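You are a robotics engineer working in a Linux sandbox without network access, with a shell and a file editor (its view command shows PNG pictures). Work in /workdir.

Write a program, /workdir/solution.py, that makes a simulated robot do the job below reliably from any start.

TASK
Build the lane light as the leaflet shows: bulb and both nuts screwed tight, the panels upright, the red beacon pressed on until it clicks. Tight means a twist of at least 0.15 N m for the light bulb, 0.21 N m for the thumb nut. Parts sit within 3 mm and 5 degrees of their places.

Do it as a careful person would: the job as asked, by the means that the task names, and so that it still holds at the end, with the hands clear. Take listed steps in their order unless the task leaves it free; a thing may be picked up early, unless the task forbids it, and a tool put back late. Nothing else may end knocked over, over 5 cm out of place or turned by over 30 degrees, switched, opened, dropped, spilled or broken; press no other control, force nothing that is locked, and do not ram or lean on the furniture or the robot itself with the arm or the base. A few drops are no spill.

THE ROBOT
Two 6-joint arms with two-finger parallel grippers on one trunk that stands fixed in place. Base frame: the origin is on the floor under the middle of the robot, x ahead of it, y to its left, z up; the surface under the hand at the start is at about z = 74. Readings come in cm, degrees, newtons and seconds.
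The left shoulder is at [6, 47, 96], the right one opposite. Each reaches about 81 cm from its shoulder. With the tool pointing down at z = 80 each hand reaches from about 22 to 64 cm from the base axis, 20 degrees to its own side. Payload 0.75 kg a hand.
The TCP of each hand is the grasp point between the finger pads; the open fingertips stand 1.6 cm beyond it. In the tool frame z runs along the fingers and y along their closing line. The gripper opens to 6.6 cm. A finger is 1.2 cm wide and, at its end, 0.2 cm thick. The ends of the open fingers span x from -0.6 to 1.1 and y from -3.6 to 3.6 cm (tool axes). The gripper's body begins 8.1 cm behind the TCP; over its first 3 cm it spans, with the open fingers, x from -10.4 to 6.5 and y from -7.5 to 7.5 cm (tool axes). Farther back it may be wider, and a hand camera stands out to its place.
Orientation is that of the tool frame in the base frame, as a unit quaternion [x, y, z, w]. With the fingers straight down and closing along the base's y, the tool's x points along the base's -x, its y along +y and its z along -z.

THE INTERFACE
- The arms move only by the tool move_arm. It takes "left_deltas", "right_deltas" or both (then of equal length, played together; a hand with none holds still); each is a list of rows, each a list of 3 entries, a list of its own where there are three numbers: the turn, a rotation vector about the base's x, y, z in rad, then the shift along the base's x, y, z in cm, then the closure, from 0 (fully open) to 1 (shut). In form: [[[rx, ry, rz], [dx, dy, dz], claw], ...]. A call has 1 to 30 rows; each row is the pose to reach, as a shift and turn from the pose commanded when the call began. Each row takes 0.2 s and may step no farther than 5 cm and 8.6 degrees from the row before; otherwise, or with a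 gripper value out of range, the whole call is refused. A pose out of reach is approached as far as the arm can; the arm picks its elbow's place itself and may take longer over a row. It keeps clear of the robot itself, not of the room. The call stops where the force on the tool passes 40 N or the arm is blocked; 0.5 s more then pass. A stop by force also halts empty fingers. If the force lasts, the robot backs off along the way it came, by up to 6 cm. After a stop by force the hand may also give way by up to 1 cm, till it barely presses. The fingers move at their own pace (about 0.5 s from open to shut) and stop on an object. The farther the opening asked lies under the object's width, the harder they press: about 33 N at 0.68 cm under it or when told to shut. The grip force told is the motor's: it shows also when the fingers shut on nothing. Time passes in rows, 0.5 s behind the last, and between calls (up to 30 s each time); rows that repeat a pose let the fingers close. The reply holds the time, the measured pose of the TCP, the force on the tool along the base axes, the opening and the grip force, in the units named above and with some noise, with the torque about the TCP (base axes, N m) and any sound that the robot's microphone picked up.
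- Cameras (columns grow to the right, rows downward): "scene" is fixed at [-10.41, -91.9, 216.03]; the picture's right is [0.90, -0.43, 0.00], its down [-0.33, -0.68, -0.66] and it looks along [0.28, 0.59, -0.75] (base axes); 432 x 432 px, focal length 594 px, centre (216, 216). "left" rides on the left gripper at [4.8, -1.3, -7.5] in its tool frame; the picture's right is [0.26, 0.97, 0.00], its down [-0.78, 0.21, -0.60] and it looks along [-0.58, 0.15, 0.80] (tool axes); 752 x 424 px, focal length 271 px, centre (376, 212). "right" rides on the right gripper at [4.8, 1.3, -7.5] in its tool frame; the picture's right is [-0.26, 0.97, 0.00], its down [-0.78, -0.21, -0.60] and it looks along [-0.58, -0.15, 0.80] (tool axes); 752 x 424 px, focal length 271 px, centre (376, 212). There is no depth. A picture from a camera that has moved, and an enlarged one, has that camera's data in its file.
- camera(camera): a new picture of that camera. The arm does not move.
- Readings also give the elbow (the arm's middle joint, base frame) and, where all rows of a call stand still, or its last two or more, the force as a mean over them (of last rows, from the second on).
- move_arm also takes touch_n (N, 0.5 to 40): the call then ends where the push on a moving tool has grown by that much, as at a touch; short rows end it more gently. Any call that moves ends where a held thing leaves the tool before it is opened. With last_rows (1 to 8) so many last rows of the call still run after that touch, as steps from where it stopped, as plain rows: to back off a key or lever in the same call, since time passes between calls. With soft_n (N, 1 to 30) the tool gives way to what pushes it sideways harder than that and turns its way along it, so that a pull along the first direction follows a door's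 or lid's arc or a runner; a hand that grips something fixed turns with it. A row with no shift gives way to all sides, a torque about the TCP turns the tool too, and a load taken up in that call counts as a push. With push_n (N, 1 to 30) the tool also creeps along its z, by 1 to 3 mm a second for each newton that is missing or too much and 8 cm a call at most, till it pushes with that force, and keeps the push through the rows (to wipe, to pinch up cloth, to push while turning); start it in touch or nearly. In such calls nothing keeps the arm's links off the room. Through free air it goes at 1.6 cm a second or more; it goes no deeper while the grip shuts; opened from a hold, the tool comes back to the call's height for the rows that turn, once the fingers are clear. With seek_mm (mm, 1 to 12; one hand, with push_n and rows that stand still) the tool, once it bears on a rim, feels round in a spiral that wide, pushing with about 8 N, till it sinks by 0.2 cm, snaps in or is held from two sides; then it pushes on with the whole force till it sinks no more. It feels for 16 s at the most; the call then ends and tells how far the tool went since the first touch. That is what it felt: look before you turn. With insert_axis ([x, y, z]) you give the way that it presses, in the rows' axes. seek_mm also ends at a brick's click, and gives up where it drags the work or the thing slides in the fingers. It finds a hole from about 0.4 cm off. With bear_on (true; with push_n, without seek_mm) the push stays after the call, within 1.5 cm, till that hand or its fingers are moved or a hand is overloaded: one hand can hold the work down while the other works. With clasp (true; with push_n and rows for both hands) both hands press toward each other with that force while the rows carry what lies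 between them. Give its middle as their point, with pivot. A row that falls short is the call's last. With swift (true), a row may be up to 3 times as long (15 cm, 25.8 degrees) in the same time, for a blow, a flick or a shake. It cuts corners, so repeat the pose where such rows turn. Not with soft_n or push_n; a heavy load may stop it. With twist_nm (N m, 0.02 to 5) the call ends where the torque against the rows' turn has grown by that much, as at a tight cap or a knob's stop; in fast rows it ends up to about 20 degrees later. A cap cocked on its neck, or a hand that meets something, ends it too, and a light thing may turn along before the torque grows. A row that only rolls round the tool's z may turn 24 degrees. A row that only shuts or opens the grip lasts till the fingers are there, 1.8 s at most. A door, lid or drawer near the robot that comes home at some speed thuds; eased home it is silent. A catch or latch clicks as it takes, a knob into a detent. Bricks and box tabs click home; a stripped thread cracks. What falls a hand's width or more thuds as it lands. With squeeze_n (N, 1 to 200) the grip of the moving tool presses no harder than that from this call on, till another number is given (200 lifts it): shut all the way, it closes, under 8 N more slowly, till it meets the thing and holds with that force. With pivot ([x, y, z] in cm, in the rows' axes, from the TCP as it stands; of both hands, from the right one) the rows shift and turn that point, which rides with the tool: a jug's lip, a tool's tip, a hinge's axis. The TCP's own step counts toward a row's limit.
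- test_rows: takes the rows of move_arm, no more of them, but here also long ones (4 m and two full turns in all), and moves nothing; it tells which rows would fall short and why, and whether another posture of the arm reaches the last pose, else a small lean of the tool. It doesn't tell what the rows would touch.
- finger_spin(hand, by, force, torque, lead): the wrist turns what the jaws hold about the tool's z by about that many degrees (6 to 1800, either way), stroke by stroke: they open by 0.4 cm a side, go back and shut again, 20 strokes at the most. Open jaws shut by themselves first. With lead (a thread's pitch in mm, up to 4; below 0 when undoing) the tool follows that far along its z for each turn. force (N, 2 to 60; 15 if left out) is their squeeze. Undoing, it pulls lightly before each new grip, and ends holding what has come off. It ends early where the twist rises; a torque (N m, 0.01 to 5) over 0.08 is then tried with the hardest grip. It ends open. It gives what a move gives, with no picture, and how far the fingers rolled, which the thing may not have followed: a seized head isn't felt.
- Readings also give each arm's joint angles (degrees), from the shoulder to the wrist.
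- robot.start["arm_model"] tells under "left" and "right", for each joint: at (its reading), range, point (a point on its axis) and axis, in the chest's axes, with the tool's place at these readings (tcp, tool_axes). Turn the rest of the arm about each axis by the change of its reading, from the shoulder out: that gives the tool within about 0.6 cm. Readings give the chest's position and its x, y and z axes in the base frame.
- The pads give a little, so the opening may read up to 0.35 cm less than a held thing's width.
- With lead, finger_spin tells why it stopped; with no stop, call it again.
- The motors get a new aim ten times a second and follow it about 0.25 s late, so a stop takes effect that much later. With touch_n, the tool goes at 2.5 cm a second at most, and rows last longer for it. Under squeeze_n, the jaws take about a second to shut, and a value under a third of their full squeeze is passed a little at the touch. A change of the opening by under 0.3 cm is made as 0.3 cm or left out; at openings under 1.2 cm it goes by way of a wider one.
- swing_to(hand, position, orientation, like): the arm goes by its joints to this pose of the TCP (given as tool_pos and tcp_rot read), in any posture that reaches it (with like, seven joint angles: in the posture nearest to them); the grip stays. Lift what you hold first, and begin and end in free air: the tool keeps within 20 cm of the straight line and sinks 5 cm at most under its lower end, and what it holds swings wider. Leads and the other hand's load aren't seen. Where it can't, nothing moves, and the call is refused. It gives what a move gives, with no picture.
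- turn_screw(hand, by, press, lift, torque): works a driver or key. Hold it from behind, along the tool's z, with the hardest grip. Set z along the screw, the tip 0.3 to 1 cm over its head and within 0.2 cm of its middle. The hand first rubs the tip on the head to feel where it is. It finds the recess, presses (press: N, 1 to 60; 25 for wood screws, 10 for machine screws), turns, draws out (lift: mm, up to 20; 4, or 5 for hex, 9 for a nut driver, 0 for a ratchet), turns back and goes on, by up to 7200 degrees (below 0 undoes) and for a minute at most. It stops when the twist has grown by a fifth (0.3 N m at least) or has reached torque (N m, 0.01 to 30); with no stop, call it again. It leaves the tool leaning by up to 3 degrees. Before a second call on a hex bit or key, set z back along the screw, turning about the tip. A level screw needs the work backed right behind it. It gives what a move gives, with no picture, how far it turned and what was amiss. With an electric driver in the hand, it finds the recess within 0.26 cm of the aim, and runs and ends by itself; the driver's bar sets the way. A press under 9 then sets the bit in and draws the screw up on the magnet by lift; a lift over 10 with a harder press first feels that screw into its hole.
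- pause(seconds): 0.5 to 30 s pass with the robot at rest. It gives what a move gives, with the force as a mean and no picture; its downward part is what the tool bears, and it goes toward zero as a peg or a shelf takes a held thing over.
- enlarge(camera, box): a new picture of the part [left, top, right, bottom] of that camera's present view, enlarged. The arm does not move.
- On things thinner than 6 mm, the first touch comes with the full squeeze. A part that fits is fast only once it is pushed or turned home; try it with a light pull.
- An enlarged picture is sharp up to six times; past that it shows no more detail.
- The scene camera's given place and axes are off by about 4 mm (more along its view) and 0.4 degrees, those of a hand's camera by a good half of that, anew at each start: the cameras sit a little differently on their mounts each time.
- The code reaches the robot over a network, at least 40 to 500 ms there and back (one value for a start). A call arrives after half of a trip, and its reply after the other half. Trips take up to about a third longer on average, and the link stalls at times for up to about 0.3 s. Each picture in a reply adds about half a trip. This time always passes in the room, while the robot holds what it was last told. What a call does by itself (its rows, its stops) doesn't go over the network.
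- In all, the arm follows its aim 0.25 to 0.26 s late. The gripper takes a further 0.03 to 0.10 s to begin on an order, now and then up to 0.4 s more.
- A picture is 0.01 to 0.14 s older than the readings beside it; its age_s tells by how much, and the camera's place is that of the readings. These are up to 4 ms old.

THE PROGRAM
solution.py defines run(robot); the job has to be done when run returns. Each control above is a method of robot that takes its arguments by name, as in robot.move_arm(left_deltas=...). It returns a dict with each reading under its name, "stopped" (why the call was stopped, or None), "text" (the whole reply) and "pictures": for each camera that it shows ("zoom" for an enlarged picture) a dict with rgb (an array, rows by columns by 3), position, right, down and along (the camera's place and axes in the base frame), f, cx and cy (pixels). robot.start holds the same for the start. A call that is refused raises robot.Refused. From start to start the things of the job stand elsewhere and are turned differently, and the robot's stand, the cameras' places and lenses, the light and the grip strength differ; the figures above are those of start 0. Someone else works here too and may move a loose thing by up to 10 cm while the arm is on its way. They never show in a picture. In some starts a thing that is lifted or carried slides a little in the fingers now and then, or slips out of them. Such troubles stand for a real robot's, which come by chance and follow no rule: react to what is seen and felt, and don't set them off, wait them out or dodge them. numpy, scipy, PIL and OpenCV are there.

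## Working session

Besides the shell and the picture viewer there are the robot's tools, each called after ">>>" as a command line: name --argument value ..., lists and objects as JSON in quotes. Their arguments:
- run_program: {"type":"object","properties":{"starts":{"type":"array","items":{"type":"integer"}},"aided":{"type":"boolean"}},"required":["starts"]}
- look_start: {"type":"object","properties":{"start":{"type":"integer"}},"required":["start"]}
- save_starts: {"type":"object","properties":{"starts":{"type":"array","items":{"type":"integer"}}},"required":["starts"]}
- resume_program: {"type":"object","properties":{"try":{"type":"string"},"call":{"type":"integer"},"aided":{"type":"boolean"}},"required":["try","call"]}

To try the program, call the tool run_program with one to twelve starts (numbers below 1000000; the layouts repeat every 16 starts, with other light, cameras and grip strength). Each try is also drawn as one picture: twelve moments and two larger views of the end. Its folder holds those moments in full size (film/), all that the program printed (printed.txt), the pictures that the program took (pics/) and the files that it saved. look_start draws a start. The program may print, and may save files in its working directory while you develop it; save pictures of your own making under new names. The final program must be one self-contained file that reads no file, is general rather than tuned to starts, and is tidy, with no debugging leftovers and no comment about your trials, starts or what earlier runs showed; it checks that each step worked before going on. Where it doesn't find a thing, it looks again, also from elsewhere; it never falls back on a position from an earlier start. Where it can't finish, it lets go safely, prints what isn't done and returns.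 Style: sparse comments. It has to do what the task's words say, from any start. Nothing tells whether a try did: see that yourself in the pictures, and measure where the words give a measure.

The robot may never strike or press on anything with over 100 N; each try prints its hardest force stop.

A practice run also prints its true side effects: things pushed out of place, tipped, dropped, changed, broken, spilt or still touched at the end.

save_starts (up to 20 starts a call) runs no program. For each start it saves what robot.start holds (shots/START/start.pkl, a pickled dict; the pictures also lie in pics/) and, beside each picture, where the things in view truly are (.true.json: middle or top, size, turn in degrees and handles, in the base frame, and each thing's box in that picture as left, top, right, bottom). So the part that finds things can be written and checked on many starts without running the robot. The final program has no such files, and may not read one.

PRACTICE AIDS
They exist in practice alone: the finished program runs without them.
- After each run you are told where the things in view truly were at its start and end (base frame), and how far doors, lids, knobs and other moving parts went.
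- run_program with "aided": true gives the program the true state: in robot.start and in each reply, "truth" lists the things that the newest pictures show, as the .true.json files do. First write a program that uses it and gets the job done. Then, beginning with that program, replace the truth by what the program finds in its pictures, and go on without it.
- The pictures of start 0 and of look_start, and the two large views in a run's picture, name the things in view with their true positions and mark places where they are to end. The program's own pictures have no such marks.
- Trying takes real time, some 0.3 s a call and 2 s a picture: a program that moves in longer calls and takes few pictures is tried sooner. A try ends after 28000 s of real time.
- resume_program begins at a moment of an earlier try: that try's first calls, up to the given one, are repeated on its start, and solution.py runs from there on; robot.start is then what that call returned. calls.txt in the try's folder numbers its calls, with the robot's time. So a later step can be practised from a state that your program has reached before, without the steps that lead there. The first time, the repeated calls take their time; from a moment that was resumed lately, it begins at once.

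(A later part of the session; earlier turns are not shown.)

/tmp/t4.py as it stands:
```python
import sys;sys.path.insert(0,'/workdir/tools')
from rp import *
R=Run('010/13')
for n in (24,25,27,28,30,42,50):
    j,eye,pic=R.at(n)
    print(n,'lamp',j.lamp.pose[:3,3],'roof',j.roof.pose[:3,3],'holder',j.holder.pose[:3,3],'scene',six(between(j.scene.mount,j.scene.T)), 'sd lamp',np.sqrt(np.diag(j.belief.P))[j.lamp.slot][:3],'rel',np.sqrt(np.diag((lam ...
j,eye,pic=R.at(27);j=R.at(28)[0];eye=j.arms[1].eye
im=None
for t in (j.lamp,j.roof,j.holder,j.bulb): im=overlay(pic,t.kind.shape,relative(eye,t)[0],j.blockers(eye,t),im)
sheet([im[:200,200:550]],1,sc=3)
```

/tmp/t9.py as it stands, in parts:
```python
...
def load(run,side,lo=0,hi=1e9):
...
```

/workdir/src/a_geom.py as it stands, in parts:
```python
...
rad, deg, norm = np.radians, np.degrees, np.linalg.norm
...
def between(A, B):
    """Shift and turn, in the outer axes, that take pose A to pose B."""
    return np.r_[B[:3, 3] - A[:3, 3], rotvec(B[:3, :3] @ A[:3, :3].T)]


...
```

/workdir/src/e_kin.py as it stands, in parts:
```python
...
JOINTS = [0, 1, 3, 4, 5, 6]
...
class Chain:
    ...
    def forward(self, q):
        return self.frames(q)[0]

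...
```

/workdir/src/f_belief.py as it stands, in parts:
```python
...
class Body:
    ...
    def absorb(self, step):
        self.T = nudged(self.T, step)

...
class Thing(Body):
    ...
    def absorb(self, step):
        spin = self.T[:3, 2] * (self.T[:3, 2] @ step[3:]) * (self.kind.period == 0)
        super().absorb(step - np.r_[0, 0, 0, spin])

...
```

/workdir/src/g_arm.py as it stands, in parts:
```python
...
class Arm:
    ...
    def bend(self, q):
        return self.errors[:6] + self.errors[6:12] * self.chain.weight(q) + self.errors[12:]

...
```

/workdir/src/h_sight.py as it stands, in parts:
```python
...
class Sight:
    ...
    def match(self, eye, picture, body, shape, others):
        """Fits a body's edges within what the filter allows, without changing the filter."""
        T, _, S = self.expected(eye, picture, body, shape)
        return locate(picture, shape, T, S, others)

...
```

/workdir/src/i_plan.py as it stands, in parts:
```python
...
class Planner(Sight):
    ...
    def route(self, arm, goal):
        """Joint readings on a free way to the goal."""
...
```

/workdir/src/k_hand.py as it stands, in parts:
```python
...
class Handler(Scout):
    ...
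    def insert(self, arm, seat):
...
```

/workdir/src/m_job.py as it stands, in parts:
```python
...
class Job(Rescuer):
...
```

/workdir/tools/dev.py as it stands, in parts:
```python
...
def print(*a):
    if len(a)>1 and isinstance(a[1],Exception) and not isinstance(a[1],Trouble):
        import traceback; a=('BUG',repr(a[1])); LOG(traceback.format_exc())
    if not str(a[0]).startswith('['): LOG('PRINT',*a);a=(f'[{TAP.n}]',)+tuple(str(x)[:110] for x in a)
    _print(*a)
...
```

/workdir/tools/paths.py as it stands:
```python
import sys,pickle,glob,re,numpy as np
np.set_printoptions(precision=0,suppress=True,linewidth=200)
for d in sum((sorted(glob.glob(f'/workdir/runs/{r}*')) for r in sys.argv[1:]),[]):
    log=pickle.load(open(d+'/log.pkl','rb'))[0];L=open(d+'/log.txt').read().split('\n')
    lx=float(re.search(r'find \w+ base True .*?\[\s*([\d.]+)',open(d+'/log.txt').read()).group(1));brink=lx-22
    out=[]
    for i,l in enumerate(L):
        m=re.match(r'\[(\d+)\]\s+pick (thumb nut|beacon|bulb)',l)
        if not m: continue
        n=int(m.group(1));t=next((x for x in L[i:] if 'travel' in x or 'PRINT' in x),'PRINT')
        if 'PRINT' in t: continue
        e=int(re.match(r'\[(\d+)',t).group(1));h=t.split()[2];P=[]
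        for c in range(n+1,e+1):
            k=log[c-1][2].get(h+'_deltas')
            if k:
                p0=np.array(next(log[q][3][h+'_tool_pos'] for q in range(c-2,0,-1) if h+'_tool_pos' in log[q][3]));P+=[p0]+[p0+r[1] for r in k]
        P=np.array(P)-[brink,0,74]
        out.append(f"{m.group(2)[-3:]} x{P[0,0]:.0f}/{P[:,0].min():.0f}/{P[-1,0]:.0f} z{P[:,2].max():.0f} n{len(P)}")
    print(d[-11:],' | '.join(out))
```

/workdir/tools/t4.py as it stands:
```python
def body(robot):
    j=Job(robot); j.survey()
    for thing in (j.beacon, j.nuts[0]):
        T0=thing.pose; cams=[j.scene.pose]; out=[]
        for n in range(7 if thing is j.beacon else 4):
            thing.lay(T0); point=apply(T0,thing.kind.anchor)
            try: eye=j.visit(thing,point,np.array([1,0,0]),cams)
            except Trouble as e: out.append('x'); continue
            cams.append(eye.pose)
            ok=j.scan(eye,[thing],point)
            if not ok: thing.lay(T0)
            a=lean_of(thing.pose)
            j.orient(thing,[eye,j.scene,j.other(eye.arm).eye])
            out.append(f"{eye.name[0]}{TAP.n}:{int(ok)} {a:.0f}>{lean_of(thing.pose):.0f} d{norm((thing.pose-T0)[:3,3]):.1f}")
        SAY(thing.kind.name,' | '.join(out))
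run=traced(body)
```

>>> run_program --starts '[81,84,86,83]'

```text
start 81: the program ran to its end; ended at 512 s after 118 calls; force stops 0; side effects: none; picture: runs/042_start81/film.png
truly, at the start (base frame, cm): side panel middle [51.3, 37.1, 79.9], turned -75.0 degrees; number panel middle [60.0, 39.5, 79.9], turned -75.0 degrees; side panel middle [55.6, 38.3, 79.9], turned -75.0 degrees; number panel middle [64.3, 40.7, 79.9], turned -75.0 degrees; lamp roof middle [65.1, -14.9, 75.2], turned -35.0 degrees; light bulb middle [61.9, 20.7, 75.9], turned -65.0 degrees; thumb nut middle [34.3, 12.4, 74.7], turned 171.0 degrees; thumb nut middle [41.1, 3.8, 74.7], turned -94.0 degrees; red beacon middle [46.7, -16.5, 76.4], turned -39.0 degrees; bulb holder middle [38.0, -5.0, 75.0], turned -90.0 degrees; panel rack middle [58.0, 39.0, 75.0], turned -75.0 degrees
truly, at the end (base frame, cm): side panel middle [51.3, 37.1, 79.9], turned -75.0 degrees; number panel middle [60.0, 39.5, 79.9], turned -75.0 degrees; side panel middle [55.6, 38.3, 79.9], turned -75.0 degrees; number panel middle [64.3, 40.7, 79.9], turned -75.0 degrees; lamp roof middle [65.1, -14.9, 75.2], turned -35.0 degrees; light bulb middle [61.9, 20.7, 75.9], turned -65.0 degrees; thumb nut middle [34.3, 12.4, 74.7], turned 171.0 degrees; thumb nut middle [41.1, 3.8, 74.7], turned -94.0 degrees; red beacon middle [46.7, -16.5, 76.4], turned -39.0 degrees; bulb holder middle [38.0, -5.0, 75.0], turned -90.0 degrees; panel rack middle [58.0, 39.0, 75.0], turned -75.0 degrees
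[83] beacon r38:1 0>0 d0.2 | r45:1 0>0 d0.1 | r52:1 0>0 d0.1 | r59:1 0>0 d0.1 | r66:1 0>0 d0.1 | l74:1 0>0 d0.2 | r83:1 0>0 d0.4
[118] thumb nut l93:1 0>0 d0.1 | l101:1 0>0 d0.0 | l109:1 0>0 d0.3 | r118:1 0>0 d0.1

start 84: the program ran to its end; ended at 509 s after 117 calls; force stops 0; side effects: none; picture: runs/042_start84/film.png
truly, at the start (base frame, cm): side panel middle [37.2, 34.1, 79.9], turned -90.0 degrees; number panel middle [46.2, 34.0, 79.9], turned -90.0 degrees; side panel middle [41.7, 34.1, 79.9], turned -90.0 degrees; number panel middle [50.7, 34.0, 79.9], turned -90.0 degrees; lamp roof middle [51.6, -18.8, 75.2], turned -130.0 degrees; light bulb middle [30.1, 8.1, 75.9], turned -173.0 degrees; thumb nut middle [28.6, -2.0, 74.7], turned -127.0 degrees; thumb nut middle [42.7, -38.4, 74.7], turned -152.0 degrees; red beacon middle [30.6, -25.4, 76.4], turned -10.0 degrees; bulb holder middle [33.0, -10.0, 75.0], turned -90.0 degrees; panel rack middle [44.2, 34.1, 75.0], turned -90.0 degrees
truly, at the end (base frame, cm): side panel middle [37.2, 34.1, 79.9], turned -90.0 degrees; number panel middle [46.2, 34.0, 79.9], turned -90.0 degrees; side panel middle [41.7, 34.1, 79.9], turned -90.0 degrees; number panel middle [50.7, 34.0, 79.9], turned -90.0 degrees; lamp roof middle [51.6, -18.8, 75.2], turned -130.0 degrees; light bulb middle [30.1, 8.1, 75.9], turned -173.0 degrees; thumb nut middle [28.6, -2.0, 74.7], turned -127.0 degrees; thumb nut middle [42.7, -38.4, 74.7], turned -152.0 degrees; red beacon middle [30.6, -25.4, 76.4], turned -10.0 degrees; panel rack middle [44.2, 34.1, 75.0], turned -90.0 degrees; bulb holder middle [33.0, -10.0, 75.0], turned -90.0 degrees; leaflet middle [78.1, -0.3, 87.3],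 turned -94.0 degrees
[87] beacon r37:1 0>2 d0.4 | r45:1 0>0 d0.5 | r53:1 0>0 d0.2 | r60:1 0>0 d0.4 | r68:1 0>0 d0.4 | l78:1 0>1 d0.9 | r87:1 0>0 d0.1
[117] thumb nut r95:1 0>0 d0.2 | r103:1 0>0 d0.1 | r110:1 0>11 d0.3 | r117:1 0>0 d0.0

start 86: the program ran to its end; ended at 476 s after 111 calls; force stops 0; side effects: none; picture: runs/042_start86/film.png
truly, at the start (base frame, cm): side panel middle [52.6, 39.4, 79.9], turned -73.0 degrees; number panel middle [61.2, 42.1, 79.9], turned -73.0 degrees; side panel middle [56.9, 40.7, 79.9], turned -73.0 degrees; number panel middle [65.5, 43.4, 79.9], turned -73.0 degrees; lamp roof middle [59.5, -7.8, 75.2], turned -164.0 degrees; light bulb middle [59.5, -25.1, 75.9], turned -92.0 degrees; thumb nut middle [43.2, 3.5, 74.7], turned 87.0 degrees; thumb nut middle [43.3, -27.8, 74.7], turned -108.0 degrees; red beacon middle [34.6, -19.5, 76.4], turned 109.0 degrees; bulb holder middle [38.0, -5.0, 75.0], turned -90.0 degrees
truly, at the end (base frame, cm): side panel middle [52.6, 39.4, 79.9], turned -73.0 degrees; number panel middle [61.2, 42.1, 79.9], turned -73.0 degrees; side panel middle [56.9, 40.7, 79.9], turned -73.0 degrees; number panel middle [65.5, 43.4, 79.9], turned -73.0 degrees; lamp roof middle [59.5, -7.8, 75.2], turned -164.0 degrees; light bulb middle [59.5, -25.1, 75.9], turned -92.0 degrees; thumb nut middle [43.2, 3.5, 74.7], turned 87.0 degrees; thumb nut middle [43.3, -27.8, 74.7], turned -108.0 degrees; red beacon middle [34.6, -19.5, 76.4], turned 109.0 degrees; bulb holder middle [38.0, -5.0, 75.0], turned -90.0 degrees; panel rack middle [59.3, 41.5, 75.0], turned -73.0 degrees
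[82] beacon r38:1 0>0 d0.1 | r46:1 0>0 d0.1 | r53:1 0>0 d0.1 | r60:1 0>0 d0.1 | r67:1 0>0 d0.1 | r74:1 0>0 d0.1 | r82:1 0>0 d0.1
[111] thumb nut r89:1 0>0 d0.1 | r97:1 0>0 d0.0 | r104:1 0>0 d0.0 | r111:1 0>0 d0.0

start 83: the program ran to its end; ended at 528 s after 119 calls; force stops 0; side effects: none; picture: runs/042_start83/film.png
truly, at the start (base frame, cm): side panel middle [46.9, 25.7, 79.9], turned -113.0 degrees; number panel middle [55.2, 22.2, 79.9], turned -113.0 degrees; side panel middle [51.1, 23.9, 79.9], turned -113.0 degrees; number panel middle [59.4, 20.4, 79.9], turned -113.0 degrees; lamp roof middle [65.7, -32.9, 75.2], turned 90.0 degrees; light bulb middle [31.5, 1.1, 75.9], turned -161.0 degrees; thumb nut middle [35.0, -12.4, 74.7], turned 23.0 degrees; thumb nut middle [51.7, -39.4, 74.7], turned 82.0 degrees; red beacon middle [35.6, -34.9, 76.4], turned 12.0 degrees; bulb holder middle [33.0, -25.0, 75.0], turned -90.0 degrees; panel rack middle [53.4, 22.9, 75.0], turned -113.0 degrees
truly, at the end (base frame, cm): side panel middle [46.9, 25.7, 79.9], turned -113.0 degrees; number panel middle [55.2, 22.2, 79.9], turned -113.0 degrees; side panel middle [51.1, 23.9, 79.9], turned -113.0 degrees; number panel middle [59.4, 20.4, 79.9], turned -113.0 degrees; lamp roof middle [65.7, -32.9, 75.2], turned 90.0 degrees; light bulb middle [31.5, 1.1, 75.9], turned -161.0 degrees; thumb nut middle [35.0, -12.4, 74.7], turned 23.0 degrees; thumb nut middle [51.7, -39.4, 74.7], turned 82.0 degrees; red beacon middle [35.6, -34.9, 76.4], turned 12.0 degrees; panel rack middle [53.4, 22.9, 75.0], turned -113.0 degrees; bulb holder middle [33.0, -25.0, 75.0], turned -90.0 degrees
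[88] beacon r38:1 0>0 d0.2 | r46:1 0>0 d0.1 | r54:1 0>0 d0.1 | r62:1 0>0 d0.4 | r70:1 0>0 d0.2 | r79:1 0>0 d0.2 | r88:1 0>0 d0.1
[119] thumb nut r96:1 0>0 d0.0 | r103:1 0>0 d0.0 | r111:1 0>0 d0.0 | r119:1 0>0 d0.0
```

```bash
cd /workdir; ls runs/040_start81; wc -l runs/040_start81/calls.txt; tail -75 runs/040_start81/calls.txt | cut -c1-220
```

```text
calls.txt
film.png
printed.txt
solution.py
1183 runs/040_start81/calls.txt
1109 2900.9 s move_arm
1110 2902.4 s move_arm
1111 2902.5 s camera
1112 2902.8 s camera
1113 2903.1 s enlarge
1114 2916.8 s move_arm
1115 2919.8 s move_arm
1116 2921.0 s move_arm
1117 2921.2 s camera
1118 2922.1 s enlarge
1119 2929.7 s enlarge
1120 2930.0 s enlarge
1121 2930.2 s enlarge
1122 2960.4 s camera
1123 2967.2 s move_arm
1124 2969.3 s move_arm
1125 2969.4 s enlarge
1126 2971.3 s move_arm
1127 2975.8 s move_arm
1128 2975.9 s camera
1129 2976.2 s camera
1130 2976.5 s enlarge
1131 2990.7 s move_arm
1132 2993.7 s move_arm
1133 2994.9 s move_arm
1134 2995.1 s camera
1135 2995.7 s enlarge
1136 3005.3 s enlarge
1137 3005.5 s enlarge
1138 3005.7 s enlarge
1139 3035.9 s camera
1140 3038.5 s move_arm
1141 3038.6 s enlarge
1142 3040.1 s move_arm
1143 3040.2 s camera
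1144 3041.9 s move_arm
1145 3043.1 s move_arm
1146 3043.2 s camera
1147 3045.5 s move_arm
1148 3052.2 s move_arm
1149 3055.1 s move_arm
1150 3055.2 s camera
1151 3055.5 s camera
1152 3055.8 s enlarge
1153 3070.7 s move_arm
1154 3073.7 s move_arm
1155 3074.9 s move_arm
1156 3075.1 s camera
1157 3075.9 s enlarge
1158 3085.6 s enlarge
1159 3086.0 s enlarge
1160 3086.2 s enlarge
1161 3116.3 s camera
1162 3123.2 s move_arm
1163 3127.2 s move_arm
1164 3127.4 s enlarge
1165 3129.4 s move_arm
1166 3133.4 s move_arm
1167 3133.5 s camera
1168 3133.8 s camera
1169 3134.0 s enlarge
1170 3147.2 s move_arm
1171 3150.2 s move_arm
1172 3151.4 s move_arm
1173 3151.6 s camera
1174 3152.6 s enlarge
1175 3159.6 s enlarge
1176 3159.8 s enlarge
1177 3160.0 s enlarge
1178 3190.2 s camera
1179 3193.6 s move_arm
1180 3193.7 s enlarge
1181 3196.2 s move_arm
1182 3203.0 s move_arm
1183 3204.4 s move_arm
```

View /workdir/runs/040_start81/film.png

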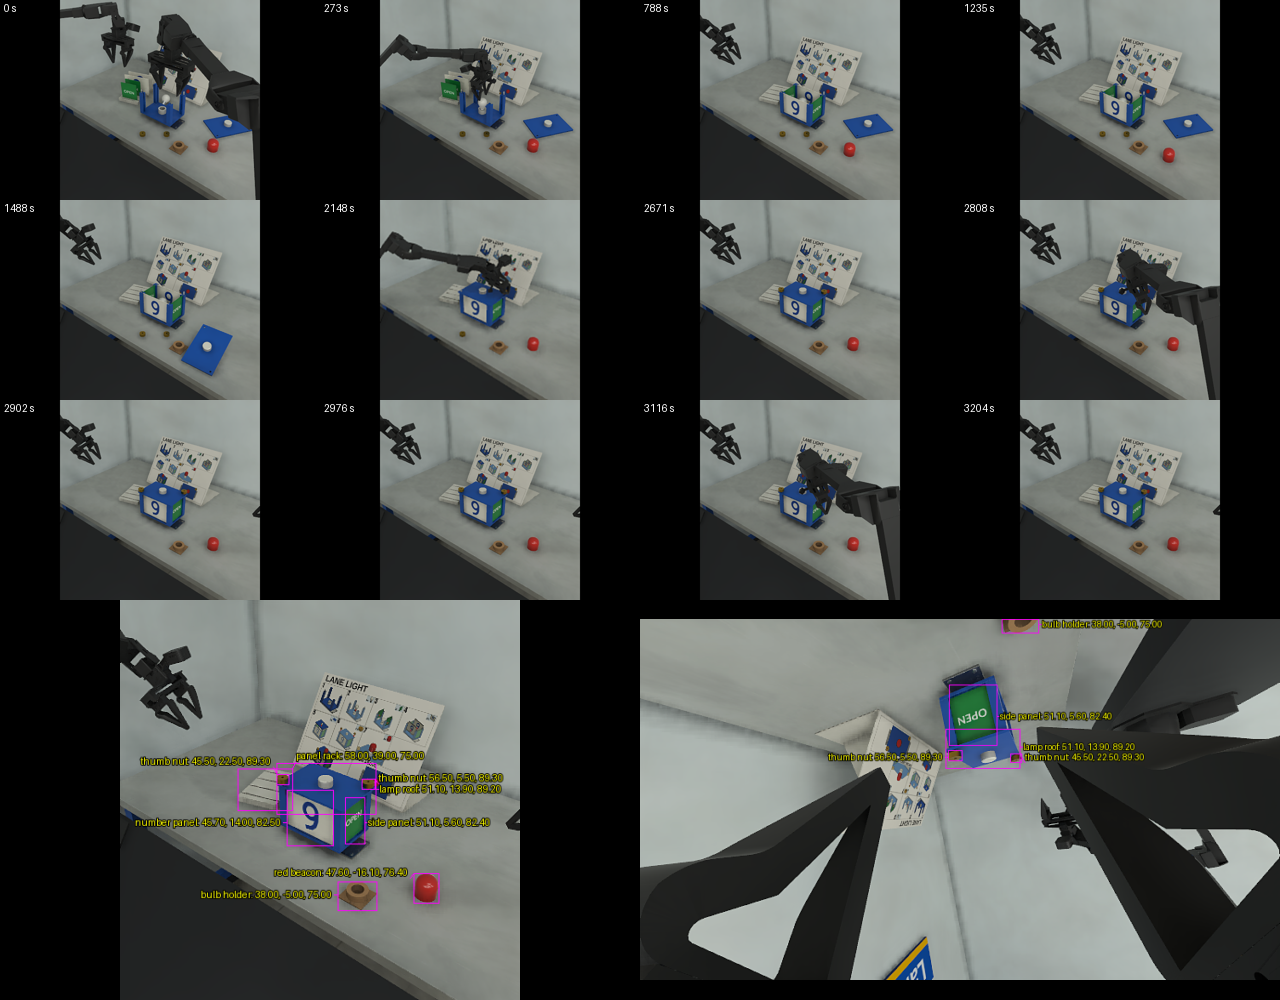

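```bash
cd /workdir && cat src/e_kin.py src/g_arm.py tools/rp.py tools/pl2.py
```

```text
from d_vision import *


# ---------------------------------------------------------------- kinematics

JOINTS = [0, 1, 3, 4, 5, 6]
LONGEST = 59.9


class Chain:
    """Forward and inverse kinematics of one arm, with angles in degrees."""

    def __init__(self, model, chest):
        at = np.array(model["at"])[JOINTS]
        self.limits = np.array(model["range"])[JOINTS]
        self.axes = unit(np.array(model["axis"])[JOINTS])
        self.points = np.array(model["point"])[JOINTS] + chest
        self.tool = pose(np.array(model["tcp"]) + chest, Rotation.from_matrix(np.array(model["tool_axes"]).T).as_matrix())
        self.tool, self.axes, self.points = self.frames(-at)
        self.axes = np.round(self.axes)
        self.tool[:3, :3] = np.round(self.tool[:3, :3])
        self.shoulder = self.points[1]
        self.points[:, 1] = self.tool[1, 3] = self.shoulder[1]
        self.points[0, 0] = self.shoulder[0]
        self.points[[3, 5], 0] = self.tool[0, 3] = self.points[4, 0]
        self.upper, self.fore = (self.points[b] - self.points[a] for a, b in ((1, 2), (2, 4)))
        self.hand = norm(self.tool[:3, 3] - self.points[4])

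    def frames(self, q):
        """The tool's pose, and each joint's axis and a point on it."""
        R, p, axes, points = np.eye(3), np.zeros(3), [], []
        for axis, point, angle in zip(self.axes, self.points, rad(q)):
            axes.append(R @ axis)
            points.append(R @ point + p)
            R = R @ rot(axis * angle)
            p = points[-1] - R @ point
        return pose(p, R) @ self.tool, np.array(axes), np.array(points)

    def forward(self, q):
        return self.frames(q)[0]

    def jacobian(self, q, point):
        _, axes, points = self.frames(q)
        return rad(np.hstack([np.cross(axes, point - points), axes]).T)

    def weight(self, q):
        """Gravity's torque on each joint, in N m."""
        T, axes, points = self.frames(q)
        masses = [(points[[1, 2]].mean(0), 0.8, 2), (points[[2, 4]].mean(0), 0.75, 4),
                  (0.55 * points[4] + 0.45 * T[:3, 3] - 0.8 * T[:3, 0], 0.85, 6)]
        return sum(-0.0981 * kg * np.cross(axes, p - points)[:, 2] * (np.arange(6) < n) for p, kg, n in masses)

    def solve(self, T):
        """Elbow-up joint angles for one tool pose or a stack of them, and the degrees left to the nearest limit."""
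        wrist = T[..., :3, 3] - self.hand * T[..., :3, 2] - self.shoulder
        d, a, b = norm(wrist, axis=-1), norm(self.upper), norm(self.fore)
        heading = np.arctan2(wrist[..., 1], wrist[..., 0])
        rise = np.arcsin(wrist[..., 2] / d) + np.arccos(np.clip((a * a + d * d - b * b) / (2 * a * d), -1, 1))
        bend = np.pi - np.arccos(np.clip((a * a + b * b - d * d) / (2 * a * b), -1, 1))
        shoulder = np.arctan2(self.upper[2], self.upper[0]) - rise
        pitch = np.arctan2(self.fore[2], self.fore[0]) - (rise - bend)
        R = Rotation.from_euler("ZY", np.stack([heading, pitch], -1).reshape(-1, 2)).inv().as_matrix()
        R = R.reshape(T[..., :3, :3].shape) @ T[..., :3, :3]
        s = self.axes[0, 2]
        q = deg(np.stack([s * heading, shoulder, pitch - shoulder, s * np.arctan2(R[..., 1, 2], R[..., 0, 2]),
                          np.arccos(np.clip(R[..., 2, 2], -1, 1)), s * np.arctan2(R[..., 2, 1], -R[..., 2, 0])], -1))
        room = np.minimum(q - self.limits[:, 0], self.limits[:, 1] - q).min(-1) - 4
        return q, np.minimum.reduce([room, q[..., 4] - 15, 8 * (LONGEST - d), 3 * (d - 22)])

    def links(self, q):
        T, axes, points = self.frames(q)
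        bodies = [(HAND, T), (WRIST, turned(T, -rad(q[5]) * axes[5], points[5]))]
        for shape, a, b in ((UPPER_ARM, 1, 2), (FOREARM, 2, 4)):
            z = unit(points[b] - points[a])
            bodies.append((shape, pose(points[a], np.array([np.cross(axes[1], z), axes[1], z]).T)))
        return bodies
from f_belief import *


# ---------------------------------------------------------------- arms

FRICTION = np.array([0.10, 0.10, 0.10, 0.11, 0.18, 0.10])
SAG = np.array([0.0, 0.146, 0.17, 0.6, 0.0, 0.0])
OFFSETS = np.array([0.6, 0.6, 1.1, 1.7, 1.1, 1.8])
FLEX = np.array([0.0, 0.1, 0.3, 0.3, 0.3, 0.0])
PLAY = np.array([0.12, 0.08, 0.10, 0.20, 0.15, 0.20])
SUBSETS = np.array(list(itertools.product((0.0, 1.0), repeat=6)))


class Trouble(Exception):
    """A step that did not work and may be tried again."""


class Arm:
    """One arm. Its true pose is its reading plus joint offsets, flex and play, which the filter learns."""

    def __init__(self, robot, belief, name):
        start = robot.start
        self.robot, self.belief, self.name = robot, belief, name
        self.side = 1 if name == "left" else -1
        self.chain = Chain(start["arm_model"][name], np.array(start["chest position"]))
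        self.errors, self.claw, self.held, self.heard = np.zeros(18), 0.0, None, ""
        self.slot = belief.enrol(self, np.diag(np.r_[OFFSETS, FLEX, PLAY] ** 2))
        self.q, self.failures = None, []
        self.note(start)
        self.command = self.holding(self.q)
        self.eye = Eye(belief, name, start["pictures"][name], self)

    def absorb(self, step):
        self.errors = self.errors + step
        self.pose = self.chain.forward(self.q + self.bend(self.q))

    def bend(self, q):
        return self.errors[:6] + self.errors[6:12] * self.chain.weight(q) + self.errors[12:]

    def jacobian(self):
        J, joints = np.zeros((6, len(self.belief.P))), self.chain.jacobian(self.q, self.pose[:3, 3])
        J[:, self.slot] = np.hstack([joints, joints * self.chain.weight(self.q), joints])
        return J

    def note(self, reply):
        self.gap, self.force = reply[self.name + "_finger_gap"], np.array(reply[self.name + "_ft_force"])
        self.torque = np.array(reply[self.name + "_wrist_torque"])
        q = np.array(reply[self.name + "_joint angles"])[JOINTS]
        place = self.chain.forward(q)[:3, 3]
        J = self.chain.jacobian(q, place)[:3]
        self.sense(q + J.T @ np.linalg.solve(J @ J.T + 0.7 * np.eye(3), reply[self.name + "_tool_pos"] - place))

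    def sense(self, q):
        if self.q is not None:
            self.forget(np.abs(q - self.q))
        self.q = q
        self.absorb(0)

    def forget(self, moved):
        """Lets the play of joints that have moved take new values."""
        kept = np.exp(-moved / 25 - moved.max() / 60)
        play, P = np.arange(self.slot.stop - 6, self.slot.stop), self.belief.P
        P[play] *= kept[:, None]
        P[:, play] *= kept
        P[play, play] += (1 - kept ** 2) * PLAY ** 2
        self.errors[12:] *= kept

    def aim(self, T):
        """Joint readings that bring the true tool to T."""
        q = self.chain.solve(T)[0]
        return q - self.bend(q - self.errors[:6])

    def bodies(self, q=None, gap=None):
        links = self.chain.links(self.q + self.bend(self.q) if q is None else q)
        return links + [(finger_boxes(self.gap if gap is None else gap), links[0][1])]

    def holding(self, q):
        """The joint command that just bears the arm's weight at q."""
        return q - SAG * self.chain.weight(q)

    def friction(self, q):
        return FRICTION + 0.1 * np.abs(self.chain.weight(q))

    @property
    def slack(self):
        return self.command - self.holding(self.q)

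    def paced(self, commands):
        """The joint commands, with more of them put in where a row would step too far."""
        rows = [self.command]
        for command in commands:
            move = between(self.chain.forward(rows[-1]), self.chain.forward(command))
            n = int(max(norm(move[:3]) / 4.6, deg(norm(move[3:])) / 8))
            rows += list(np.linspace(rows[-1], command, 2 + n + (n > 0))[1:])
        return rows[1:]

    def send(self, commands, **options):
        """Goes through these joint commands. Returns why it was stopped, if it was."""
        commands = self.paced(commands)
        for i in range(0, len(commands), 30):
            rows = [between(self.chain.forward(self.command), self.chain.forward(c)) for c in commands[i:i + 30]]
            rows = [[d[3:].tolist(), d[:3].tolist(), float(self.claw)] for d in rows]
            reply = self.robot.move_arm(**{self.name + "_deltas": rows}, **options)
            self.note(reply)
            self.heard += "".join(line for line in reply["text"].splitlines() if line.startswith("heard"))
            self.command = self.q if reply["stopped"] else commands[i:i + 30][-1]
            if self.held and self.gap < 0.4 * self.held.kind.width:
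                thing, self.held = self.held, None
                thing.put(None, thing.pose, on_table(3, 30))
                thing.known = False
                raise Trouble(f"the {thing.kind.name} slipped out of the fingers")
            if reply["stopped"]:
                return reply["stopped"]
        return ""

    def follow(self, path, step=3.0, touching=False, ease=1.0, **options):
        """Goes through joint readings, leading each joint by its friction."""
        rows, q, slack = [], self.q, self.slack
        for goal in path:
            band = self.friction(goal)
            lead = np.where(np.abs(goal - q) > 0.02, np.sign(goal - q) * band, np.clip(slack, -band, band))
            lead = np.where(lead * slack < 0, slack + ease * (lead - slack), lead)
            move = between(self.chain.forward(q), self.chain.forward(goal))
            n = int(max(norm(move[:3]) / step, deg(norm(move[3:])) / 5.5, np.abs(goal - q).max() / 5)) + 1
            rows += [(q + (goal - q) * k / n, slack + (lead - slack) * min(1, k / 2 + (n < 2))) for k in range(1, n + 1)]
            q, slack = goal, lead
        before = self.q if len(rows) <= 30 else rows[-30][0]
        stopped = self.send([self.holding(q) + lead for q, lead in rows], **options)
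        if not touching:
            if stopped:
                raise Trouble(f"the {self.name} hand met something")
            sliding = (np.sign(lead) * (self.q - before) > 0.15) & (np.abs(lead) >= band)
            self.command = self.command + np.where(sliding, 0.4 * (lead - self.slack), 0)
            self.command = self.holding(self.q) + np.clip(self.slack, -1.1 * band, 1.1 * band)
        return stopped

    def straight(self, goal, step=1.5, **options):
        start, shift = self.pose, between(self.pose, goal)
        n = int(max(norm(shift[:3]) / step, deg(norm(shift[3:])) / 5)) + 1
        return self.follow([self.aim(nudged(start, shift * k / n)) for k in range(1, n + 1)], **options)

    def edge(self, goal, point, tolerance, **options):
        """One small move of a point of the tool toward its goal, which reverses as few joints as it can."""
        now = self.pose @ pose(point)
        error = between(now, goal @ pose(point)) / tolerance
        J = self.chain.jacobian(self.q, now[:3, 3]) / tolerance[:, None]
        Js = J * SUBSETS[:, None]
        moves = np.linalg.solve(Js.transpose(0, 2, 1) @ Js + 0.02 * np.eye(6), (error @ Js)[..., None])[..., 0]
        scatter = SUBSETS * (0.02 + 0.2 * np.abs(np.sign(moves) * self.friction(self.q) - self.slack))
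        cost = ((moves @ J.T - error) ** 2).sum(1) + ((scatter * norm(J, axis=0)) ** 2).sum(1)
        cost[0] = np.inf
        self.follow([self.q + moves[cost.argmin()]], **options)

    def settle(self, goal, point, tolerance, tries=10):
        """Brings a point of the tool, and the tool's turn, within tolerance."""
        for _ in range(tries):
            if np.abs(between(self.pose @ pose(point), goal @ pose(point)) / tolerance).max() < 1:
                return
            self.edge(goal, point, tolerance, ease=0.85)

    def shake(self, strength):
        """Jiggles the joints about their command, less and less, so that friction lets go."""
        amplitude = strength * (self.friction(self.q) + [0.3, 0.0, 0.15, 0.5, 0.5, 0.5])
        phases = np.arange(10)[:, None] * np.pi * np.array([0.5, 1, 1, 1, 0.5, 1]) + [0, 0, np.pi, 0, np.pi / 2, 0]
        self.send([*(self.command + amplitude * np.cos(phases) * np.linspace(1.2, 0.5, 10)[:, None]), self.command])

    def relax(self):
        self.send([self.holding(self.q)] * 2)

    def grip(self, gap, squeeze=200):
        """Opens the fingers to this gap, or with 0 shuts them with at most this force."""
        self.claw = float(np.clip(1 - gap / JAWS, 0, 1))
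        self.send([self.command] * 3, squeeze_n=squeeze)
import sys,pickle,json,glob,os,time
sys.path.insert(0,'/workdir/src')
exec('from '+sorted(os.path.basename(f)[:-3] for f in glob.glob('/workdir/src/?_*.py'))[-1]+' import *')
np.set_printoptions(precision=2,suppress=True,linewidth=200)
def six(d): return np.r_[d[:3], deg(d[3:])]
def sheet(ims,cols,name='/tmp/m.png',sc=1):
    h=max(i.shape[0] for i in ims);w=max(i.shape[1] for i in ims)
    M=np.zeros((h*((len(ims)+cols-1)//cols),w*cols,3),np.uint8)
    for n,i in enumerate(ims): M[n//cols*h:n//cols*h+i.shape[0],n%cols*w:n%cols*w+i.shape[1]]=i
    if sc!=1: M=cv2.resize(M,None,fx=sc,fy=sc,interpolation=cv2.INTER_AREA)
    cv2.imwrite(name,M[...,::-1])
def overlay(pic, shape, T, others=(), im=None):
    if im is None: im = np.clip(pic.rgb * 1.25, 0, 255).astype(np.uint8).copy()
    e = Edges(pic, shape, T, others)
    if len(e.points) > 3:
        e.search(T, 3); r, w, _ = e.misfit(T, 1)
        for uv, a, b in zip(e.uv, r, w):
            cv2.circle(im, tuple(((uv - .5) * 16).astype(int).tolist()), 16, (0, 255, 0) if abs(a) < 1.3 and b > .02 else (255, 0, 0), -1, cv2.LINE_AA, 4)
    return im
def wire(pic,bodies,im,col=(255,255,0)):
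    for shape,T in bodies:
        for m,h in zip(shape.middles,shape.halves):
            C=np.array(list(itertools.product((-1,1),repeat=3)));P=apply(T,m+h*C)
            if P[:,2].min()<2: continue
            uv=pic.pixel(P)
            for i in range(8):
                for k in range(i):
                    if (C[i]!=C[k]).sum()==1: cv2.line(im,tuple(uv[i].astype(int).tolist()),tuple(uv[k].astype(int).tolist()),col,1,cv2.LINE_AA)
    return im
class Run:
    def __init__(s,name):
        s.d=glob.glob('/workdir/runs/'+name.replace('/','*_start'))[-1]
        s.log,s.states,s.start=pickle.load(open(s.d+'/log.pkl','rb'))
        fs=sorted((f for f in glob.glob(s.d+'/pics/*.png') if not os.path.basename(f).startswith('000_')),key=lambda f:int(os.path.basename(f).split('_')[0]))
        ns=[l[0] for l in s.log if l[1] in('camera','enlarge')]
        assert len(fs)>=len(ns),(len(fs),len(ns))
        s.files=dict(zip(ns,fs[len(fs)-len(ns):]));s.calls={l[0]:l for l in s.log}
    def origin(s):
        class F: start=s.start if 'arm_model' in s.start and len(s.start.get('pictures',()))==3 else pickle.load(open(glob.glob(s.d+'/ck_*.pkl')[0],'rb'))['start']
        return F
    def data(s,n):
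        f=s.files[n];p={k:np.array(v) for k,v in json.load(open(f[:-3]+'json')).items()};p['rgb']=cv2.imread(f)[...,::-1].copy();return p
    def at(s,n):
        j=Job(s.origin());st=s.states[max(k for k in s.states if k<=n)]
        N=len(st['P']);j.belief.P=st['P'].astype(float) if N==len(j.belief.P) else np.pad(st['P'].astype(float),(0,len(j.belief.P)-N))
        for a,(q,e,gap,T,g) in zip(j.arms,st['arms']): a.q,a.errors,a.gap,a.eye.T,a.eye.gains=q,e,gap,T,g;a.absorb(0)
        j.scene.T,j.scene.gains=st['scene']
        for t,(k,f,p,T) in zip(j.things,st['things']): t.known,t.fitted,t.parent,t.T=k,f,None if p is None else j.belief.members[p],T
        eye={'scene':j.scene,'left':j.arms[0].eye,'right':j.arms[1].eye}[s.calls[n][2]['camera']]
        return j,eye,Picture(s.data(n),eye.gains)
# offline dry run of the whole job's planning (choose + chains), with routes
import sys;sys.path.insert(0,'/workdir/tools')
from pl import *
YAW={1:18,15:206}
def dry(n,jit=0):
    j=world(n);L=j.lamp;out=[];rng=np.random.default_rng(jit)
    if n in YAW:
        j.bulb.lay(BULB.resting(*{1:(63.4,21.2),15:(63.7,9.7)}[n],YAW[n]))
    for t in j.things[:8]:
        if jit: t.T=shifted(t.T,np.r_[rng.normal(0,.4,2),0])
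    j.refresh=lambda:0
    for kind in (BULB,*PANELS,ROOF,NUT,NUT,BEACON):
        if not all(t.known for t in j.things if t.kind is kind): continue
        t0=time.time();t,seat=j.choose(kind);c,b=j.plan(t,seat);s=''
        for _ in range(6):
            if not b and c[-1].seat not in (None,seat) and c[-1].seat.target is None:
                s+=f'{show(c)}>>{c[0].seat.at()[:2,3]} ';t.lay(c[0].seat.at());c,b=j.plan(t,seat)
            if b:
                cb=min((j.plan(b[0],x,[(t.kind.shape,c[0].seat.at())])[0] for x in j.seats[b[0].kind]),key=price);s+=f'[{b[0].kind.name[:4]} {show(cb)}] '
                if np.isinf(price(cb)): break
                b[0].lay(cb[0].seat.at());c,b=j.plan(t,seat)
        dt=time.time()-t0
        out.append(f"{kind.name[:4]}{'*' if kind in PANELS and seat.rest else ''} {s}{show(c)}"+(f' {dt:.0f}s' if dt>8 else ''))
        t.put(L,seat.home,np.zeros((6,6)));t.fitted=True
    return f"{n} "+' | '.join(out)
if __name__=='__main__':
    from multiprocessing import Pool
    for s in Pool(2).starmap(dry,[(int(a),int(os.environ.get('J',0))) for a in sys.argv[1:]],1): print(s)
```

```bash
cd /workdir && python3 tools/paths.py 041 039
```

```text
041_start81 ulb x34/21/21 z31 n39 | con x15/1/6 z12 n28 | nut x12/2/27 z29 n33 | nut x5/5/16 z28 n18 | con x6/1/22 z36 n35
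041_start83 ulb x9/9/21 z24 n26 | nut x11/11/16 z22 n17 | nut x29/27/27 z25 n17 | con x12/12/22 z31 n23
041_start84 ulb x6/6/21 z38 n31 | nut x19/19/27 z26 n31 | nut x5/4/16 z25 n16 | con x6/6/21 z33 n33
041_start86 ulb x33/4/4 z22 n23 | ulb x5/5/22 z31 n47 | nut x15/3/3 z15 n18 | nut x4/4/17 z25 n16 | nut x14/5/27 z24 n22 | con x6/5/5 z16 n20 | con x6/6/23 z22 n15
039_start68 ulb x6/6/21 z38 n31 | nut x19/19/26 z25 n31 | nut x5/5/16 z25 n16 | con x6/6/22 z33 n33
039_start69 ulb x7/7/22 z21 n22 | nut x4/3/3 z10 n10 | nut x22/3/3 z5 n10 | nut x5/5/27 z31 n19 | nut x4/4/16 z25 n16 | con x20/5/5 z14 n13 | con x7/5/22 z22 n15
039_start70 ulb x33/4/4 z21 n23 | ulb x5/5/22 z31 n47 | nut x14/1/15 z30 n48 | nut x15/3/3 z16 n16 | nut x4/4/28 z26 n17 | nut x14/14/16 z30 n18 | con x6/5/5 z16 n20 | con x6/6/23 z23 n15
039_start71 ulb x33/22/22 z30 n43 | nut x20/11/11 z6 n11 | nut x12/12/17 z29 n21 | nut x12/3/28 z26 n22 | con x32/11/11 z7 n11 | con x12/12/22 z31 n19
039_start72 ulb x18/17/23 z41 n30 | nut x14/8/17 z30 n18 | nut x17/17/28 z25 n27 | con x15/15/23 z33 n36
039_start73 ulb x1/1/21 z30 n45 | nut x5/4/4 z10 n11 | nut x3/3/3 z10 n9 | nut x4/4/27 z26 n18 | nut x4/4/16 z25 n19 | con x11/5/6 z11 n14 | con x6/3/22 z22 n15
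039_start74 ulb x15/9/9 z16 n29 | ulb x9/9/22 z30 n23 | nut x13/5/16 z24 n23 | nut x1/1/27 z26 n19 | con x39/3/6 z20 n24 | con x6/5/22 z35 n19
039_start75 ulb x7/7/21 z31 n25 | nut x26/16/16 z25 n22 | nut x3/3/27 z26 n30 | con x11/11/22 z30 n31
039_start76 ulb x11/7/20 z19 n34 | nut x7/7/26 z31 n34 | nut x12/4/16 z26 n43 | con x21/18/21 z40 n38
039_start77 ulb x10/6/22 z39 n31 | nut x5/5/16 z25 n43 | nut x6/6/26 z26 n35 | con x14/14/21 z32 n30
039_start78 ulb x6/4/22 z44 n51 | nut x10/5/5 z19 n22 | nut x5/5/16 z25 n16 | nut x11/11/27 z31 n34 | con x17/17/22 z38 n41
039_start79 ulb x34/20/20 z38 n71 | nut x4/3/3 z6 n11 | nut x4/4/27 z31 n19 | nut x16/10/17 z25 n43 | con x17/5/5 z6 n9 | con x6/6/21 z31 n20
```

```bash
cd /workdir && grep -n "period" src/c_parts.py | head; grep -n "^[A-Z_]* = Kind\|^[A-Z_, ]* = " src/c_parts.py | cut -c1-170; cat > /tmp/ro.py <<'EOF'
import sys;sys.path.insert(0,'/workdir/tools')
from rp import *
import re
def cases(d):
    log,states,start=pickle.load(open(d+'/log.pkl','rb'));L=open(d+'/log.txt').read().split('\n')
    class F: pass
    F.start=start
    for i,l in enumerate(L):
        m=re.match(r'\[(\d+)\]\s+pick (thumb nut|beacon|bulb)',l)
        if not m: continue
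        n=int(m.group(1));t=next((x for x in L[i:] if 'travel' in x or 'PRINT' in x),'PRINT')
        if 'PRINT' in t: continue
        e=int(re.match(r'\[(\d+)',t).group(1));h=t.split()[2]
        j=Job(F);st=states[max(k for k in states if k<=n)];j.belief.P=st['P'].astype(float)
        for a,(q,er,gap,T,g) in zip(j.arms,st['arms']): a.q,a.errors,a.gap,a.eye.T,a.eye.gains=q,er,gap,T,g;a.absorb(0)
        for t,(k,f,p,T) in zip(j.things,st['things']): t.known,t.fitted,t.parent,t.T=k,f,None if p is None else j.belief.members[p],T
        arm=j.arms[h=='right'];held=[t for t in j.things if t.parent is arm]
        if not held: continue
        arm.held=held[0]
        goal=np.array(log[e-1][3][h+'_joint angles'])[JOINTS]
        yield j,arm,goal
def one(d):
    out=[];R=[]
    for j,arm,goal in cases(d):
        t=time.time()
        try: path=[arm.q,*j.route(arm,goal)]
        except Trouble: out.append('FAIL');continue
        t=time.time()-t;P=[]
        for a,b in zip(path,path[1:]):
            mv=between(arm.chain.forward(a),arm.chain.forward(b));n=int(max(norm(mv[:3])/3,deg(norm(mv[3:]))/5.5,np.abs(b-a).max()/5))+1
            P+=[arm.chain.forward(a+(b-a)*k/n+arm.bend(a))[:3,3] for k in range(1,n+1)]
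        P=np.array(P)-[j.brink,0,74];r=np.minimum(0.5*np.exp(-P[:,0]/(1+.3*P[:,2])),1)
        R.append((r.sum(),r.mean(),P[:,2].max(),len(P),t))
        out.append(f"{arm.held.kind.name[-3:]} x{P[0,0]:.0f}/{P[:,0].min():.0f} z{P[:,2].max():.0f} n{len(P)} r{r.sum():.1f} {t:.0f}s")
    return d[-7:]+' '+' | '.join(out),R
if __name__=='__main__':
    from multiprocessing import Pool
    A=[]
    for s,R in Pool(2).map(one,sorted(glob.glob('/workdir/runs/039*')+glob.glob('/workdir/runs/041*8[13]')),1):
        A+=R
        if len(sys.argv)>1: print(s)
    print('mean',np.mean(A,0),'max',np.max(A,0))
EOF
time python3 /tmp/ro.py v
```

```text
33:    def __init__(self, name, shape, paint, period, patch=(0, 0, 0, 0), rests=(pose(),), width=0.0, grip=0.0, depth=0.0, steepest=66):
34:        self.name, self.shape, self.paint, self.period, self.rests = name, shape, paint, period, rests
6:PLATE, POST_TOP, STUD_TOP, SOCKET_TOP = 3.0, 11.0, 12.65, 2.45
7:ROOF_TOP, KNOB_TOP = POST_TOP + 0.6, POST_TOP + 2.4
8:PANEL_HEIGHT = 10.9
9:STUDS = [(-5.5, 8.5), (5.5, -8.5)]
10:SLOTS = [pose((0, y, 0.5), rot_x(2.7)) for y in (-6.75, -2.25, 2.25, 6.75)]
11:GLOBE = 5.55
12:APRON, WING = 22.0, 30.0  # of table in front of the lamp's middle, and at the least to the robot's right
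13:JAWS = 6.6
14:TIP = np.array([0.35, 0.0, 1.63])
64:LAMP = Kind("base", Shape(
70:ROOF = Kind("roof", Shape(
74:BULB = Kind("bulb", Shape(
78:NUT = Kind("thumb nut", Shape(
81:BEACON = Kind("beacon", Shape(
85:HOLDER = Kind("bulb holder", Shape(
88:SIDE = Panel("side panel", 4.65, GREEN, GREEN, [
91:NUMBER = Panel("number panel", 7.65, WHITE, BLUE, [ring(0, 6.95, 1.95), [(1.85, 6), (1.7, 4.9), (1.3, 3.2), (0.3, 2.2), (-1.2, 1.9)]])
92:PANELS = [SIDE, SIDE, NUMBER, NUMBER]
93:LEAFLET = Kind("leaflet", Shape([slab(0.2, 21, 0, 33, NOTHING, x=0.2)]), WHITE, 360, rests=[lying(0, 20)])
94:RACK = Kind("panel rack", Shape([slab(6, 8.75, 0, 2, METAL)]), GREEN, 360)
95:FULL_RACK = Kind("panel rack", Shape(
99:HAND = Shape([((-2.7, -7.6, -10.1), (2.5, 7.6, -7.6), FINGER), ((-4.2, -2.2, -13.5), (1.8, 2.2, -10), FINGER),
101:WRIST = Shape([((-3.8, -2.9, -22), (1.9, 2.9, -13.3), FINGER)])
102:UPPER_ARM, FOREARM = Shape([slab(4, 3.8, -3, 33, FINGER)]), Shape([slab(3.4, 2.9, -3, 31.8, FINGER)])
147:        T = inv(self.home) @ thing.T
start68 ulb x6/6 z38 n30 r1.5 2s | nut x18/18 z26 n30 r0.2 0s | nut x5/5 z26 n15 r1.7 0s | con x7/7 z33 n31 r1.5 0s
start69 ulb x8/8 z20 n21 r1.2 0s | nut x4/4 z10 n9 r1.3 0s | nut x21/4 z6 n9 r0.3 0s | nut x4/4 z31 n18 r0.8 0s | nut x4/4 z26 n15 r2.0 0s | con x20/6 z15 n12 r0.6 0s | con x6/5 z22 n14 r1.7 0s
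start70 ulb x32/4 z16 n20 r1.3 0s | ulb x5/5 z31 n45 r4.8 0s | nut x12/0 z29 n47 r6.6 0s | nut x15/3 z22 n16 r2.4 0s | nut x3/3 z25 n15 r0.6 0s | nut x13/13 z31 n17 r0.9 0s | con x6/5 z16 n19 r1.9 0s | con x5/4 z31 n17 r1.8 0s
start71 ulb x33/21 z30 n41 r0.8 0s | nut x20/11 z6 n11 r0.0 0s | nut x11/11 z31 n20 r1.1 0s | nut x10/2 z26 n21 r2.4 0s | con x31/11 z6 n10 r0.0 0s | con x11/11 z32 n19 r0.6 0s
start72 ulb x18/18 z28 n25 r0.5 0s | nut x12/7 z25 n14 r1.2 0s | nut x17/17 z25 n26 r0.2 0s | con x15/15 z33 n34 r0.9 0s
start73 ulb x1/1 z30 n43 r5.0 0s | nut x5/4 z11 n10 r1.4 0s | nut x4/3 z11 n8 r1.4 0s | nut x4/4 z26 n17 r0.5 0s | nut x5/4 z26 n17 r2.1 0s | con x11/6 z11 n13 r0.6 0s | con x6/4 z22 n14 r1.8 0s
start74 ulb x15/9 z16 n28 r1.0 0s | ulb x9/9 z31 n22 r1.5 0s | nut x12/5 z26 n22 r2.4 0s | nut x1/1 z26 n18 r1.1 0s | con x39/4 z22 n23 r1.8 0s | con x6/6 z36 n18 r1.8 0s
start75 ulb x7/7 z30 n24 r0.8 2s | nut x26/16 z26 n21 r0.6 0s | nut x3/3 z26 n29 r2.7 0s | con x11/11 z32 n30 r1.0 0s
start76 ulb x12/3 z21 n34 r3.2 0s | nut x8/8 z25 n31 r0.4 0s | nut x11/4 z26 n37 r4.5 0s | con x22/18 z29 n35 r0.8 0s
start77 ulb x10/7 z39 n29 r1.9 0s | nut x6/6 z25 n42 r4.1 0s | nut x7/7 z26 n33 r0.8 0s | con x15/15 z32 n29 r0.8 0s
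start78 ulb x6/5 z47 n41 r6.5 1s | nut x10/5 z11 n18 r1.0 0s | nut x5/5 z26 n15 r1.7 0s | nut x10/10 z25 n30 r0.4 0s | con x16/16 z33 n40 r1.5 0s
start79 ulb x34/20 z38 n67 r2.0 0s | nut x5/4 z6 n10 r0.7 0s | nut x4/4 z26 n15 r0.5 0s | nut x16/11 z26 n41 r2.5 0s | con x18/6 z6 n8 r0.2 0s | con x6/6 z32 n19 r0.9 0s
start81 ulb x35/21 z31 n37 r0.7 0s | con x15/1 z14 n27 r3.4 0s | nut x10/2 z26 n28 r3.0 0s | nut x6/6 z29 n17 r2.1 0s | con x6/3 z36 n34 r5.4 1s
start83 ulb x8/8 z24 n25 r0.9 2s | nut x11/10 z22 n16 r1.2 0s | nut x28/28 z26 n17 r0.1 0s | con x12/12 z32 n22 r0.8 0s
mean [ 1.62  0.07 24.87 23.99  0.16] max [ 6.59  0.17 46.8  67.    1.69]
real	0m8.855s
user	0m16.062s
sys	0m0.346s
```

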